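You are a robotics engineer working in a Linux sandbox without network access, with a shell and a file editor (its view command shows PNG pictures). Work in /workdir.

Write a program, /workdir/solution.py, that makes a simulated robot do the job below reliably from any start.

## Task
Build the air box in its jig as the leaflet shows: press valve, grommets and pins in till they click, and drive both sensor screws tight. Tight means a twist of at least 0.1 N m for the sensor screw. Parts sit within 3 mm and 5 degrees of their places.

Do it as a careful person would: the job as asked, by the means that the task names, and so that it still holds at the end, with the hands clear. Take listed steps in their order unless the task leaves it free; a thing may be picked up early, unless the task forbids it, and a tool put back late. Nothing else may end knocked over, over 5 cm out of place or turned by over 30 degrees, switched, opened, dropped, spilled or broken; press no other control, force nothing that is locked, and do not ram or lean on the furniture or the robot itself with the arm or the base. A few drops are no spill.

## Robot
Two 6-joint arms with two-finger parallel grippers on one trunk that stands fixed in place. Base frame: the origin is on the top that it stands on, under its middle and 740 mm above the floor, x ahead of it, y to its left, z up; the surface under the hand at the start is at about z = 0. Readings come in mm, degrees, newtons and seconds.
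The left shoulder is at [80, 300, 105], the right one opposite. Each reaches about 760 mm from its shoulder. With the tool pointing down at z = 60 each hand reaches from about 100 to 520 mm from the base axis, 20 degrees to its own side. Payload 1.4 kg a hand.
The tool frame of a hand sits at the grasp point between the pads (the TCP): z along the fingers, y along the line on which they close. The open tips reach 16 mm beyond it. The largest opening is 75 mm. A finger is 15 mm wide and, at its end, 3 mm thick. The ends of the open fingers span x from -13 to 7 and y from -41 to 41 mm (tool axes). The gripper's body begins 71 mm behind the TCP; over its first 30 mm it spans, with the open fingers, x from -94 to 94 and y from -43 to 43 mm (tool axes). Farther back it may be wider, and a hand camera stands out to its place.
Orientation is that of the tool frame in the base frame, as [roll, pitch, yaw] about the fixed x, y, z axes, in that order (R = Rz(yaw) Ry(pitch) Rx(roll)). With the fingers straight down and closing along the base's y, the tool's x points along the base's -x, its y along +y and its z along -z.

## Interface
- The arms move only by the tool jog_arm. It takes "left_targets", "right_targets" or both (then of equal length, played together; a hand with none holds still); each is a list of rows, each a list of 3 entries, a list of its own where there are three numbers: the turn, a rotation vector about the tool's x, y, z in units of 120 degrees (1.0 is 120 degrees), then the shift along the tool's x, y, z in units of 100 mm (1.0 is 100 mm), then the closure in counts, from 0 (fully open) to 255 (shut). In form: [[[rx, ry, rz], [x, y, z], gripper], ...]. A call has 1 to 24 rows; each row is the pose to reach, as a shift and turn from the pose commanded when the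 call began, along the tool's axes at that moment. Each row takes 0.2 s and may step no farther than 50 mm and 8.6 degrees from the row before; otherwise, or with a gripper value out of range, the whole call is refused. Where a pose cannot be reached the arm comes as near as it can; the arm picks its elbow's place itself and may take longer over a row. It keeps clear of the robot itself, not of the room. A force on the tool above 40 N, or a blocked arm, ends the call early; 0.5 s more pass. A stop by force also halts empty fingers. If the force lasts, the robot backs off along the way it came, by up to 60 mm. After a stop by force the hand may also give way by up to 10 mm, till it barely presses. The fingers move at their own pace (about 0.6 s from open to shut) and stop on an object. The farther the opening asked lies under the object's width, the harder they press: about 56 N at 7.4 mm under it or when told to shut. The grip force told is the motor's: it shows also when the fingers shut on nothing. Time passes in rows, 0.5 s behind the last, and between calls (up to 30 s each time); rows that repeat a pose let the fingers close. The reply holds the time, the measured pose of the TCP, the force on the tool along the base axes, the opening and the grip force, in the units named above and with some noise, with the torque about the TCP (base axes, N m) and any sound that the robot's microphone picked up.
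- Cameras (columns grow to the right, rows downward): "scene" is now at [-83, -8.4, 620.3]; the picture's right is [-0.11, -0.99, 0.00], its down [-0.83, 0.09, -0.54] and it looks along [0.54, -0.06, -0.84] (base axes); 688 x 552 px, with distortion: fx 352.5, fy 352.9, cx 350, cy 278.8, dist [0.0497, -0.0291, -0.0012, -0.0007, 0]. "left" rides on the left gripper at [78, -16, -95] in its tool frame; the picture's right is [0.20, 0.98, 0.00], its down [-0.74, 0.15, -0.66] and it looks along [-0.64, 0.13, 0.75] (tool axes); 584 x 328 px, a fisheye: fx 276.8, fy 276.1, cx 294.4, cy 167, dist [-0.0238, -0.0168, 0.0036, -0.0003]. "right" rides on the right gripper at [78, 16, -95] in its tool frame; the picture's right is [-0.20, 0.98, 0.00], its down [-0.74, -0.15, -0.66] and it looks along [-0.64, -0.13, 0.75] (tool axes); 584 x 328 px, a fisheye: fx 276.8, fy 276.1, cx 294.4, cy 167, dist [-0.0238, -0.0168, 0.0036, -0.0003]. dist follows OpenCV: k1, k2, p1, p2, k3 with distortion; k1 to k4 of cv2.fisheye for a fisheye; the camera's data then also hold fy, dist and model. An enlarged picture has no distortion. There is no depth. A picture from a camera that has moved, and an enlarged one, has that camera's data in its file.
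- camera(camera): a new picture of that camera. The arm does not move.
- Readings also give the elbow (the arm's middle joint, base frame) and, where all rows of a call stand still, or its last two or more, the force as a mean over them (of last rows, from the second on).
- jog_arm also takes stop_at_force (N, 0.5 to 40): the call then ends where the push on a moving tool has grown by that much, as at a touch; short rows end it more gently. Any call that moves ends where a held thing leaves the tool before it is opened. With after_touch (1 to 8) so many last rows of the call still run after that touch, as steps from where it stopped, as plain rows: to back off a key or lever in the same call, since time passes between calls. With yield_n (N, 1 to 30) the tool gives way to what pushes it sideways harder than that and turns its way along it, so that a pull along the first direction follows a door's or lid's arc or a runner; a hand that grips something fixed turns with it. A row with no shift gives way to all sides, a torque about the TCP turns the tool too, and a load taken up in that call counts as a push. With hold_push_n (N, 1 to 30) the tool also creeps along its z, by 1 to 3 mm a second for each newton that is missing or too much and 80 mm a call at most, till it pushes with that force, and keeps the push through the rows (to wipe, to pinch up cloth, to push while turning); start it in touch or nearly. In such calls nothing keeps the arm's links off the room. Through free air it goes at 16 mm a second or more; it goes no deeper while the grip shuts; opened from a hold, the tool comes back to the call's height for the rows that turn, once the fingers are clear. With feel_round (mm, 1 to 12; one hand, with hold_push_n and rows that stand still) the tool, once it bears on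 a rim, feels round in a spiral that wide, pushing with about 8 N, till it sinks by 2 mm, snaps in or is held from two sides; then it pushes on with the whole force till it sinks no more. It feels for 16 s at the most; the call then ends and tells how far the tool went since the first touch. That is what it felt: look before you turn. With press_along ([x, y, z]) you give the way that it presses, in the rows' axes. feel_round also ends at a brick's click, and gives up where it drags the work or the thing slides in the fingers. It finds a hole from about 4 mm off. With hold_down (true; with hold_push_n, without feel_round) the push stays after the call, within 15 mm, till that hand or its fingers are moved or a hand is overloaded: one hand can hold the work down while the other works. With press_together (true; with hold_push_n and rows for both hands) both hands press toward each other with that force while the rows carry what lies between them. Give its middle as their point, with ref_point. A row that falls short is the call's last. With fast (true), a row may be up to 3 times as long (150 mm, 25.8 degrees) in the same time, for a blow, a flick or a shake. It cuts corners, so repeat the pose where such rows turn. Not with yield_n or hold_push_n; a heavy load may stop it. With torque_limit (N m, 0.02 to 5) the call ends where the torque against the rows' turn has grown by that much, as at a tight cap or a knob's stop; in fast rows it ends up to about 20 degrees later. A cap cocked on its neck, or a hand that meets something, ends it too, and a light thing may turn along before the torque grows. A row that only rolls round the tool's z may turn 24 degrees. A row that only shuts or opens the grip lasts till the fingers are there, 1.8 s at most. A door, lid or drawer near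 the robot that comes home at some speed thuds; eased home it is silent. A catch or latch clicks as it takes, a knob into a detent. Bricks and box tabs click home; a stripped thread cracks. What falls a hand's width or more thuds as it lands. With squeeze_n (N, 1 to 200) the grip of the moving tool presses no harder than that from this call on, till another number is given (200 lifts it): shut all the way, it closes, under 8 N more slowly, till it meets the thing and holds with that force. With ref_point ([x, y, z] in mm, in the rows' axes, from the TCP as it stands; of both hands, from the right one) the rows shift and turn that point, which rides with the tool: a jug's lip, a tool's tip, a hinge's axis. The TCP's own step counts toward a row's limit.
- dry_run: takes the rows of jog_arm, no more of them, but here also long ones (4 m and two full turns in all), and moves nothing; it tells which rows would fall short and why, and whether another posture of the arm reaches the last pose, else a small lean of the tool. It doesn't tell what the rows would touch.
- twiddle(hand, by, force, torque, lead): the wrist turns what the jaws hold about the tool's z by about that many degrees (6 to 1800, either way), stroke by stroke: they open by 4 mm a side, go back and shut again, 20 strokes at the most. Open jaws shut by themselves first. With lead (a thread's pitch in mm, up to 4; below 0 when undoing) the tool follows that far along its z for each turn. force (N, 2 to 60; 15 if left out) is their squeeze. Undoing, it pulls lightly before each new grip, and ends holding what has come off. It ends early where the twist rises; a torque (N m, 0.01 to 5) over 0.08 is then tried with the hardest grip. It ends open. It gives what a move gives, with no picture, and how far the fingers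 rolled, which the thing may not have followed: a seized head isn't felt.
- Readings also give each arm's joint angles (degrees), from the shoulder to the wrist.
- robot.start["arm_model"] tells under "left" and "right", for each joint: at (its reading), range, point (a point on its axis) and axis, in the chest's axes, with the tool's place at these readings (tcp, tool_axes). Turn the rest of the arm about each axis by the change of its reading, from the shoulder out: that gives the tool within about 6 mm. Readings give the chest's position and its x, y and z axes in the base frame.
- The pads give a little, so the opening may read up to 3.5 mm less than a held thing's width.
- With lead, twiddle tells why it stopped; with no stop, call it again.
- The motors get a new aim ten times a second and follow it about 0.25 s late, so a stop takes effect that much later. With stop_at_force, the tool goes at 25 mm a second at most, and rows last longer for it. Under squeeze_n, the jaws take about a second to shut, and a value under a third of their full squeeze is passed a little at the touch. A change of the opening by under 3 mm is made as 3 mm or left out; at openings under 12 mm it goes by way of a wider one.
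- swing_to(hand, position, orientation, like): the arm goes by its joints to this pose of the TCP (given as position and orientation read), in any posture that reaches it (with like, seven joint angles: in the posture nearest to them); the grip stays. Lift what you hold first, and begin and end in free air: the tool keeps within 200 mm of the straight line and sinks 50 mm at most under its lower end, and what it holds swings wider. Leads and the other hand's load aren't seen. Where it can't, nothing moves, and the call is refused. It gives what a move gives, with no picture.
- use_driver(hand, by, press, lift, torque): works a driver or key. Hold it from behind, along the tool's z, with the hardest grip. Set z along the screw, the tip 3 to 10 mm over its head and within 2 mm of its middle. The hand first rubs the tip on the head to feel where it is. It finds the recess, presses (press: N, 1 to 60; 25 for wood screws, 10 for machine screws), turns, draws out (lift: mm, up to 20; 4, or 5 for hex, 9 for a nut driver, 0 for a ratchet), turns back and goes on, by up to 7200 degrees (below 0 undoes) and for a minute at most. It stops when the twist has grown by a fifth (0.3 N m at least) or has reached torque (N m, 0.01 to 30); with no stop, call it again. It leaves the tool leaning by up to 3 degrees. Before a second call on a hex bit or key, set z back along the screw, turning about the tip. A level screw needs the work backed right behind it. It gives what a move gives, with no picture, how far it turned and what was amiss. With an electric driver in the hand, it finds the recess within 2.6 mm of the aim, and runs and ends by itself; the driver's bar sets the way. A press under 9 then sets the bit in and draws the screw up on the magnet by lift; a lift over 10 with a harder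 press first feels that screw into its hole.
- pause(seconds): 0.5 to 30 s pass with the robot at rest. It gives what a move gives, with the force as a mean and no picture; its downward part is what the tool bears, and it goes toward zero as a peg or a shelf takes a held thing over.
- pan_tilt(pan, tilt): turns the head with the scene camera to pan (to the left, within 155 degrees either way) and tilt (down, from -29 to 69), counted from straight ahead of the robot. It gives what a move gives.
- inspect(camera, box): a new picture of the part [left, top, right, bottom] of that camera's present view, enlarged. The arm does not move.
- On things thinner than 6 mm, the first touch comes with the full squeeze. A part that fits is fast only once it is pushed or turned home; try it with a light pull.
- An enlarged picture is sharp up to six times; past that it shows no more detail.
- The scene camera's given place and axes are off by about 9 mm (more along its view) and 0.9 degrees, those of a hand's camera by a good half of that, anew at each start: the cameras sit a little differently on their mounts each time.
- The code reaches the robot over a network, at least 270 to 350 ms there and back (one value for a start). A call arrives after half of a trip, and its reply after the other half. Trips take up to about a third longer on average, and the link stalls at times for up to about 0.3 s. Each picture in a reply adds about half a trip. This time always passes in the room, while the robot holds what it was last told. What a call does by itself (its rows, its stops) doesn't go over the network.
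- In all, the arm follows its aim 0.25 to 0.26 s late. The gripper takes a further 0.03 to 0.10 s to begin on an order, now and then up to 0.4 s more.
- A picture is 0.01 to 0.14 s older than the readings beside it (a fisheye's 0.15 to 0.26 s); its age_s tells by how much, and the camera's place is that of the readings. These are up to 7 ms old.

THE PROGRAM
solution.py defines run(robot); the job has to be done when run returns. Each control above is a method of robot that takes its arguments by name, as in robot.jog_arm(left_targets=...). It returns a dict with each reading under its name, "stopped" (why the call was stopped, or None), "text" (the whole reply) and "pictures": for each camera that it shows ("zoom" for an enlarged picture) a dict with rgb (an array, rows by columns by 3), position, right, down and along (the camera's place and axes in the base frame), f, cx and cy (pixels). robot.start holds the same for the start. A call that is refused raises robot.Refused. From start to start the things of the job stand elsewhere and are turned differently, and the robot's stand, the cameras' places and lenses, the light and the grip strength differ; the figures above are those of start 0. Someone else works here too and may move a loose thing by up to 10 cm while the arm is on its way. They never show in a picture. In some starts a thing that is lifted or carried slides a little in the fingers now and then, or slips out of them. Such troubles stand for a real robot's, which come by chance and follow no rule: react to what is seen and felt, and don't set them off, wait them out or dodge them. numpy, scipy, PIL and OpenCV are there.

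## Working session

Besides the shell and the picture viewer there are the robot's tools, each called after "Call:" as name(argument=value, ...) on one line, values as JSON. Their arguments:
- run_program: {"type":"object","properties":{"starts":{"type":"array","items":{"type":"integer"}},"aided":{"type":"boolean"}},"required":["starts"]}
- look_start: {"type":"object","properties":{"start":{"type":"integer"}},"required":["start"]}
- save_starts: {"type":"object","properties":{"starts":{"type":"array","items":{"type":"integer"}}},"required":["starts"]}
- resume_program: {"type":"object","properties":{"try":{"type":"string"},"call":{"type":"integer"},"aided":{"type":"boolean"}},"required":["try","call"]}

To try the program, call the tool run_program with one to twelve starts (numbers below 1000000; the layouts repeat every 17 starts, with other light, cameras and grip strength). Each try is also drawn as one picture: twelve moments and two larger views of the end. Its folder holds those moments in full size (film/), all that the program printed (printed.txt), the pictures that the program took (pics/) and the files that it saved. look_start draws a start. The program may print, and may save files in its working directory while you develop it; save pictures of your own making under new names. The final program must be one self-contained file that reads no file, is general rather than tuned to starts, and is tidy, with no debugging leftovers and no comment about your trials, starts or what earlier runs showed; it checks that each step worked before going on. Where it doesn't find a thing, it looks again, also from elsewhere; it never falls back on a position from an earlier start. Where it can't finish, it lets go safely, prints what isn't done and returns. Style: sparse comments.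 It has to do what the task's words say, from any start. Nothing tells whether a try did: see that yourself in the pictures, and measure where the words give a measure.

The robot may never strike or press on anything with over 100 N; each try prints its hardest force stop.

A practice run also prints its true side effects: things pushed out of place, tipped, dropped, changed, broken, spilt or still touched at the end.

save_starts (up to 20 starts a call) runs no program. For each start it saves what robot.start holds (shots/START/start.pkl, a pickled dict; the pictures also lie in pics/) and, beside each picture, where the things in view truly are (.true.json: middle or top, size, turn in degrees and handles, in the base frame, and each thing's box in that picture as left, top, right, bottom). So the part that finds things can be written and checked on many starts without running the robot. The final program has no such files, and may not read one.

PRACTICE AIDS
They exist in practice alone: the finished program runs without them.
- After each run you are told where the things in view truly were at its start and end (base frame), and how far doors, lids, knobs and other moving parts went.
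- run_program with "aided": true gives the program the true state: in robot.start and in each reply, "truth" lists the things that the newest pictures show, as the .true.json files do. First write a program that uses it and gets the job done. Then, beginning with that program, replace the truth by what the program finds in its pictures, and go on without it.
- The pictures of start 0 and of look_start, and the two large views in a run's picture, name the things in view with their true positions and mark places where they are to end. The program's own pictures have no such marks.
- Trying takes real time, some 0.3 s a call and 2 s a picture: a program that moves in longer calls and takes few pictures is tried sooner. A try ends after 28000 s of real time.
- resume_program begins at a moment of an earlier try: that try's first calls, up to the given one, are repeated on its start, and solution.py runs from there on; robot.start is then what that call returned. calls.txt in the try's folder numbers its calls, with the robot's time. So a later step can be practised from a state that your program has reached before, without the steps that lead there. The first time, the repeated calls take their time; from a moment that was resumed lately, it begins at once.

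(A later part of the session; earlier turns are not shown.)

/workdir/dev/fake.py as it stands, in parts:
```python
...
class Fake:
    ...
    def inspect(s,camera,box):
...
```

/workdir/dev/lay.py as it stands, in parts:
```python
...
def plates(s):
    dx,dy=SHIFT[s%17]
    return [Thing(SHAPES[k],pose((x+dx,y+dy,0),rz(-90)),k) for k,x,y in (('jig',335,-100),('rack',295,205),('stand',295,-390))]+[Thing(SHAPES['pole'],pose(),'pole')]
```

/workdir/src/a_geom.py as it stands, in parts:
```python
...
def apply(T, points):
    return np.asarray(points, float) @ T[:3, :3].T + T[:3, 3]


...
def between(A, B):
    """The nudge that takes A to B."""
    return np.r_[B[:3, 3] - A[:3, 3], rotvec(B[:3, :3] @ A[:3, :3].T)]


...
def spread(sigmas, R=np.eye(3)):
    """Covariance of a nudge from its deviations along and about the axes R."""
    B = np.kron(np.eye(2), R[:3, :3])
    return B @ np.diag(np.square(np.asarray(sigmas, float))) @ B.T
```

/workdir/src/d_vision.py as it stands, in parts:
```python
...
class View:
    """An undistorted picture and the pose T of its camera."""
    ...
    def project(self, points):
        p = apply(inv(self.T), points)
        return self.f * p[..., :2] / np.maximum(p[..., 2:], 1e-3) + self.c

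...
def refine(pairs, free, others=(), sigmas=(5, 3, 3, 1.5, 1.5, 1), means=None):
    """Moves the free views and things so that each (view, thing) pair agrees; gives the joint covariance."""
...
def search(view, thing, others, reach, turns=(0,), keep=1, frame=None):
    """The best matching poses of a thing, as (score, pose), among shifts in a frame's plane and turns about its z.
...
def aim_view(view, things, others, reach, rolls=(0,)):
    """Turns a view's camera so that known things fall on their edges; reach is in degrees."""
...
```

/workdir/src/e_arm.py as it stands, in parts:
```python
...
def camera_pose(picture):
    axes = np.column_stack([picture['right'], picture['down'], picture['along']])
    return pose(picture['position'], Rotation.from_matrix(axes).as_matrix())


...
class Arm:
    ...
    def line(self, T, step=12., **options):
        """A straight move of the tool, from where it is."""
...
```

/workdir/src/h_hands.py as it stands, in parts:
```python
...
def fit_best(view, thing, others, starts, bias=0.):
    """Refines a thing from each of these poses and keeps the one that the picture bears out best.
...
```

View /workdir/pics/m.png

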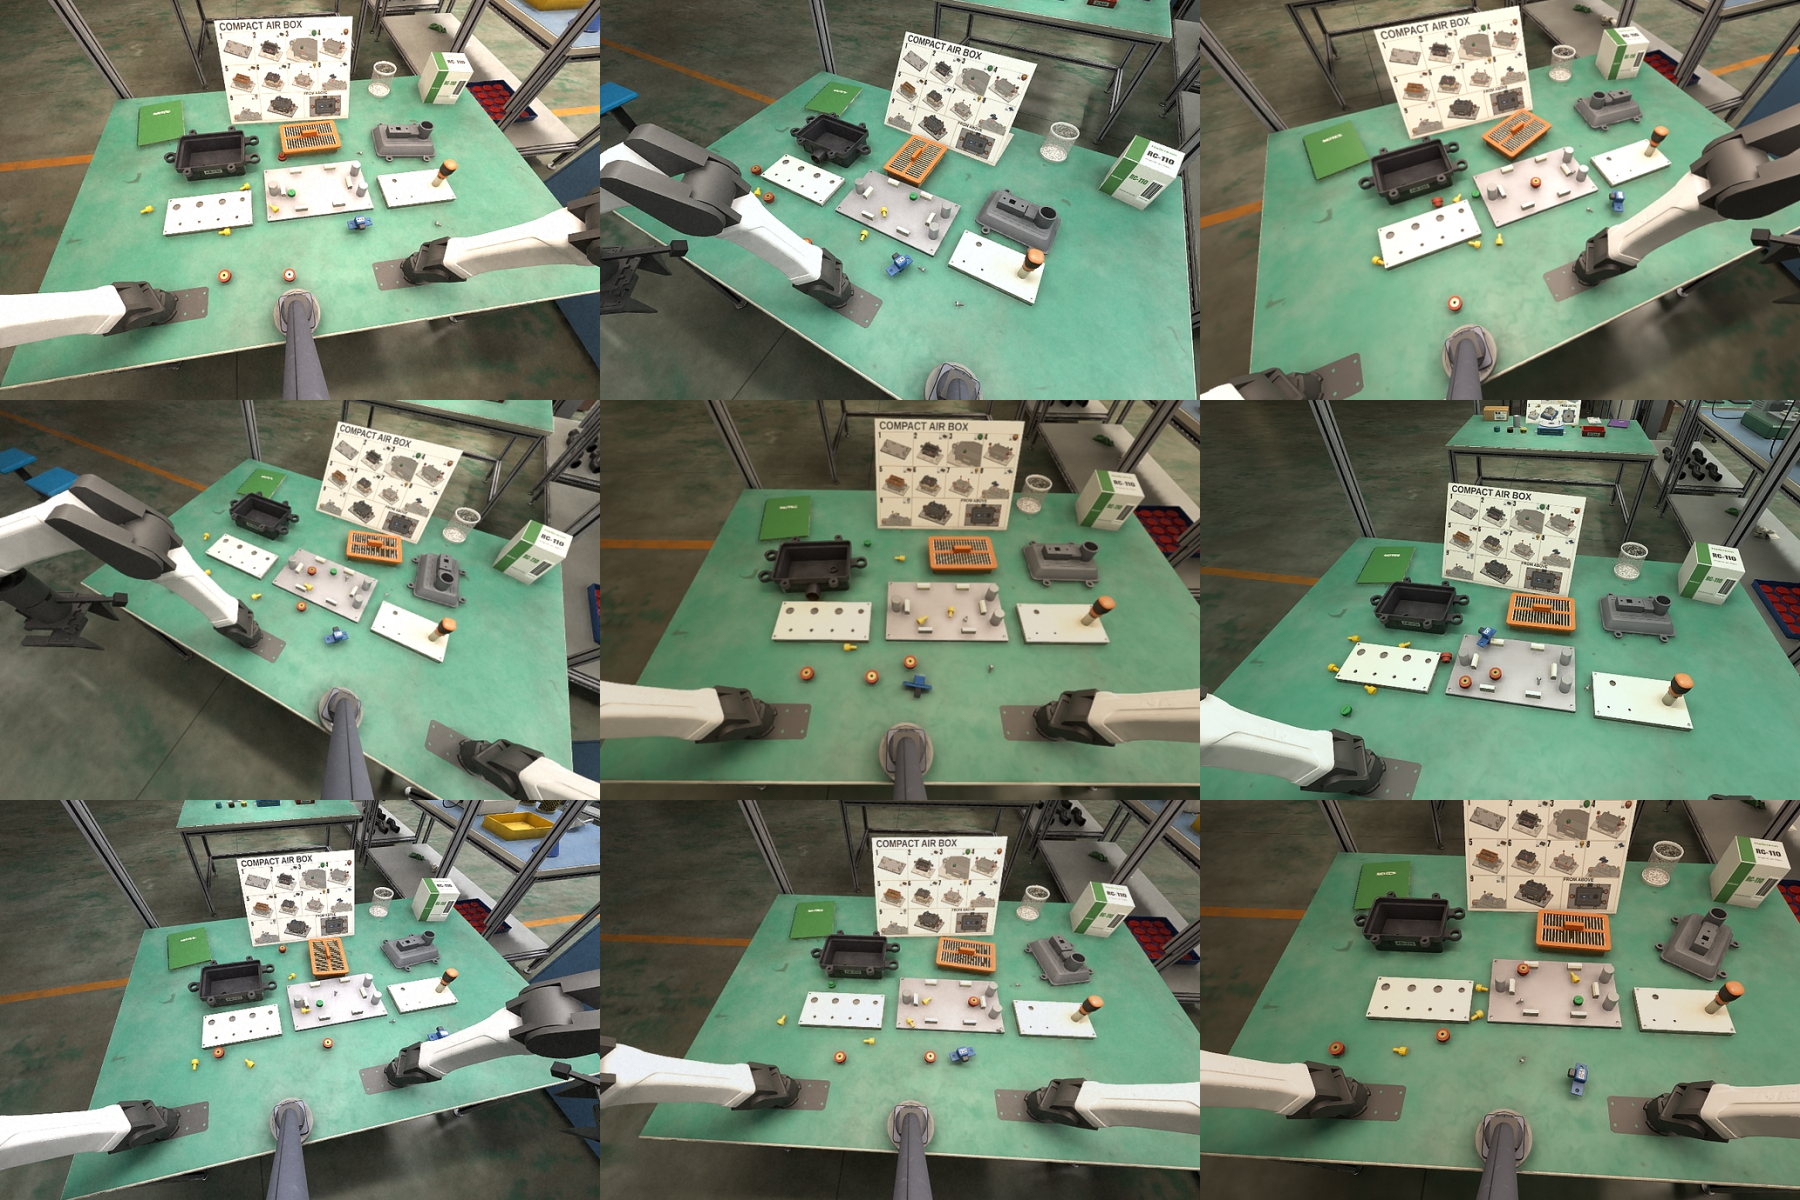

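```bash
cd /workdir && cat > /tmp/a.py <<'EOF'
import sys; sys.path.insert(0,'/workdir/dev')
from fake import *
import collections
S=collections.defaultdict(list); crops=collections.defaultdict(list)
for n in (17,20,21,22,24,25,29,30,31,33):
    F=Fake(n); p=F.tiles[0][1]; w=View(p,camera_pose(p))
    pl=plates(n)[:3]; w.cov=spread((6,6,6,.7,.7,.7)); aim_view(w,pl,(),3,(-1,0,1)); refine([(w,t) for t in pl],[w],(),(3,3,2,1.5,1.5,1))
    L=np.log(w.rgb+4.); g=(L[...,1]-L[...,0]>.2)&(w.rgb[...,1]>90); mat=np.median(L[g],0)
    print(n,np.exp(mat)-4,between(camera_pose(p),w.T))
    th=pl+[x for x in map(from_truth,F.truth) if x]
    for t in th:
        if t.kind in PLATES+LARGE: v=w
        else:
            c=w.project(t.middle); c=(c+.5-(p['cx'],p['cy']))/p['f']*F.lens['f']+(F.lens['cx'],F.lens['cy'])
            v=View(F.inspect('scene',[*(c-(57.3,46)),*(c+(57.3,46))])['pictures']['zoom'],w.T)
            t.cov=spread((3,3,.5,2,2,5)); s=fit_best(v,t,th,[T for _,T in search(v,t,th,6,(0,180) if t.kind!='driver' else (0,),2)])
            c=v.project(t.middle).astype(int); crops[t.kind].append(cv2.getRectSubPix(v.rgb,(100,100),tuple(map(float,c))))
            if s<.55: print('  low',t.kind,round(s,2)); continue
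        m=np.zeros(v.rgb.shape[:2],'u1'); cv2.fillConvexPoly(m,cv2.convexHull(v.project(apply(t.T,t.shape.corners)).astype(np.int32)),1)
        m=cv2.erode(m,np.ones((7,7)))>0
        x=np.log(cv2.blur(v.rgb,(3,3))[m]+4.)-mat; f=np.c_[x[:,0]-x[:,1],x[:,2]-x[:,1],x.mean(1)]
        S[t.kind].append(np.percentile(f,(25,50,75),axis=0))
for k,v in S.items():
    v=np.array(v); print(k,len(v),'med',v[:,1].mean(0),'sd',v[:,1].std(0),'q',v[:,0].mean(0),v[:,2].mean(0))
rows=[]
for k,n in (('screw',20),('valve',10),('sensor',10),('grommet',20),('pin',20)):
    c=(crops[k]+[np.zeros((100,100,3),'u1')]*20)[:n]
    rows+=[np.hstack(c[i:i+10]) for i in range(0,n,10)]
cv2.imwrite('/workdir/pics/m.png',cv2.resize(np.vstack(rows),None,fx=1.3,fy=1.3)[...,::-1])
EOF
time python3 /tmp/a.py
```

```text
17 [145. 197. 160.] [ 7.15  4.02 -8.55  0.18  1.53  0.7 ]
  low pin 0.39
  low screw 0.34
  low screw 0.38
20 [122. 181. 154.] [-6.29 -1.26 10.13 -0.36  1.44 -0.14]
  low grommet 0.3
  low pin 0.18
  low screw 0.29
  low screw 0.35
21 [128. 176. 141.] [-1.24 -1.27  2.99  0.24  0.55 -0.39]
  low grommet 0.37
  low pin 0.5
  low screw 0.32
  low driver 0.33
22 [128. 182. 152.] [-4.04  1.33  2.01 -0.48  0.14  0.72]
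  low grommet 0.09
  low pin 0.53
  low pin 0.25
  low screw 0.48
24 [105. 143. 108.] [ 9.15  3.77 -4.73 -0.54  0.5  -0.66]
  low screw 0.35
25 [104. 160. 130.] [-0.73 -4.11  0.14  0.    0.91 -0.14]
  low grommet 0.38
  low screw 0.49
29 [125. 184. 161.] [-5.09  0.9   8.35 -0.52 -1.06  0.61]
  low screw 0.24
  low driver 0.37
30 [115. 164. 133.] [12.44  2.18 -9.23 -0.13  0.18 -0.04]
  low screw 0.34
31 [101. 139. 107.] [-0.38 -6.14  4.78 -0.24  0.25 -0.35]
  low screw 0.3
  low driver 0.35
33 [105. 153. 127.] [-1.76  0.59  5.38  0.28 -0.29  0.68]
  low screw 0.39
  low screw 0.34
  low driver 0.34
jig 10 med [0.39 0.15 0.38] sd [0.03 0.01 0.05] q [0.39 0.14 0.29] [0.41 0.16 0.43]
rack 10 med [0.34 0.16 0.53] sd [0.02 0.03 0.05] q [0.34 0.14 0.52] [0.35 0.17 0.54]
stand 10 med [0.34 0.16 0.53] sd [0.02 0.03 0.06] q [0.34 0.14 0.51] [0.35 0.17 0.54]
housing 10 med [ 0.4   0.15 -0.95] sd [0.02 0.01 0.09] q [ 0.29  0.06 -1.32] [ 0.42  0.18 -0.72]
filter 10 med [ 0.6  -0.13 -0.14] sd [0.06 0.04 0.06] q [ 0.48 -0.29 -0.29] [ 0.73 -0.02 -0.01]
cover 10 med [ 0.37  0.16 -0.25] sd [0.01 0.01 0.02] q [ 0.36  0.14 -0.4 ] [ 0.38  0.16 -0.12]
sensor 10 med [ 0.08  0.42 -0.21] sd [0.06 0.09 0.16] q [-0.03  0.14 -0.64] [ 0.22  0.52 -0.01]
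valve 10 med [-0.33 -0.35 -0.24] sd [0.04 0.03 0.16] q [-0.41 -0.39 -0.67] [-0.31 -0.34 -0.18]
grommet 26 med [ 1.07 -0.14 -0.28] sd [0.06 0.05 0.21] q [ 0.52 -0.31 -0.52] [ 1.13 -0.06  0.07]
pin 35 med [ 0.52 -0.97 -0.05] sd [0.07 0.34 0.21] q [ 0.48 -1.38 -0.36] [ 0.59 -0.73  0.11]
screw 7 med [ 0.4   0.14 -0.02] sd [0.01 0.01 0.12] q [ 0.39  0.13 -0.18] [0.41 0.15 0.09]
real	0m28.678s
user	0m32.828s
sys	0m0.930s
```

View /workdir/pics/m.png

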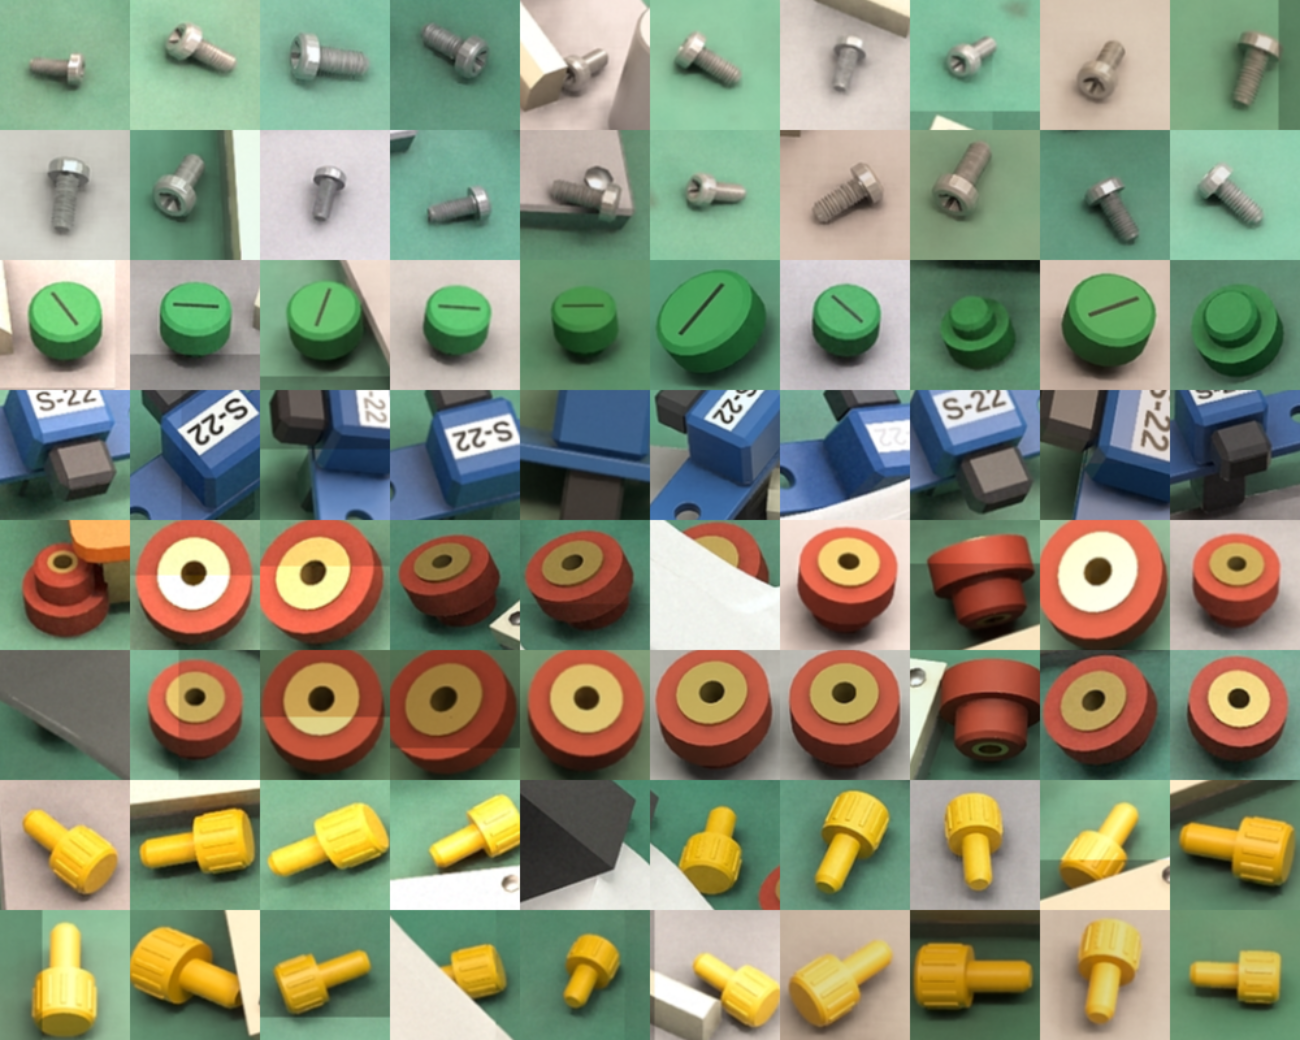

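```bash
cd /workdir && cat > /tmp/a.py <<'EOF'
import sys; sys.path.insert(0,'/workdir/dev')
from fake import *
rows=[]
for n in (17,30):
    F=Fake(n); p=F.tiles[0][1]; w=View(p,camera_pose(p)); print([(t[1]['f'],t[1]['rgb'].shape) for t in F.tiles[:3]],F.lens['f'])
    pl=plates(n)[:3]; w.cov=spread((6,6,6,.7,.7,.7)); aim_view(w,pl,(),3,(-1,0,1)); refine([(w,t) for t in pl],[w],(),(3,3,2,1.5,1.5,1))
    big=View(F.inspect('scene',[60,290,630,552])['pictures']['zoom'],w.T)
    ims=[]
    for cy,box in ((300,[60,330,290,500]),(0,[230,330,460,500]),(-300,[400,300,630,470])):
        v=View(F.inspect('scene',box)['pictures']['zoom'],w.T)
        x,y=np.meshgrid(np.arange(140,-60,-.5),np.arange(cy+150,cy-150,-.5),indexing='ij')
        px=v.project(np.stack([x,y,0*x],-1)).astype('f4'); im=cv2.remap(v.rgb,px,None,cv2.INTER_LINEAR)
        for a in range(-50,150,50): cv2.line(im,(0,(140-a)*2),(600,(140-a)*2),(255,0,0),1)
        for b in range(0,600,100): cv2.line(im,(b,0),(b,400),(255,0,0),1)
        ims.append(im)
    rows.append(np.hstack(ims))
cv2.imwrite('/workdir/pics/m.png',np.vstack(rows)[...,::-1])
EOF
python3 /tmp/a.py
```

```text
[(284.4, (548, 688, 3)), (1729.1, (548, 688, 3)), (1726.6, (548, 688, 3))] 300.8
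[(278.9, (548, 688, 3)), (1704.6, (548, 688, 3)), (1703.4, (548, 688, 3))] 297.8
```

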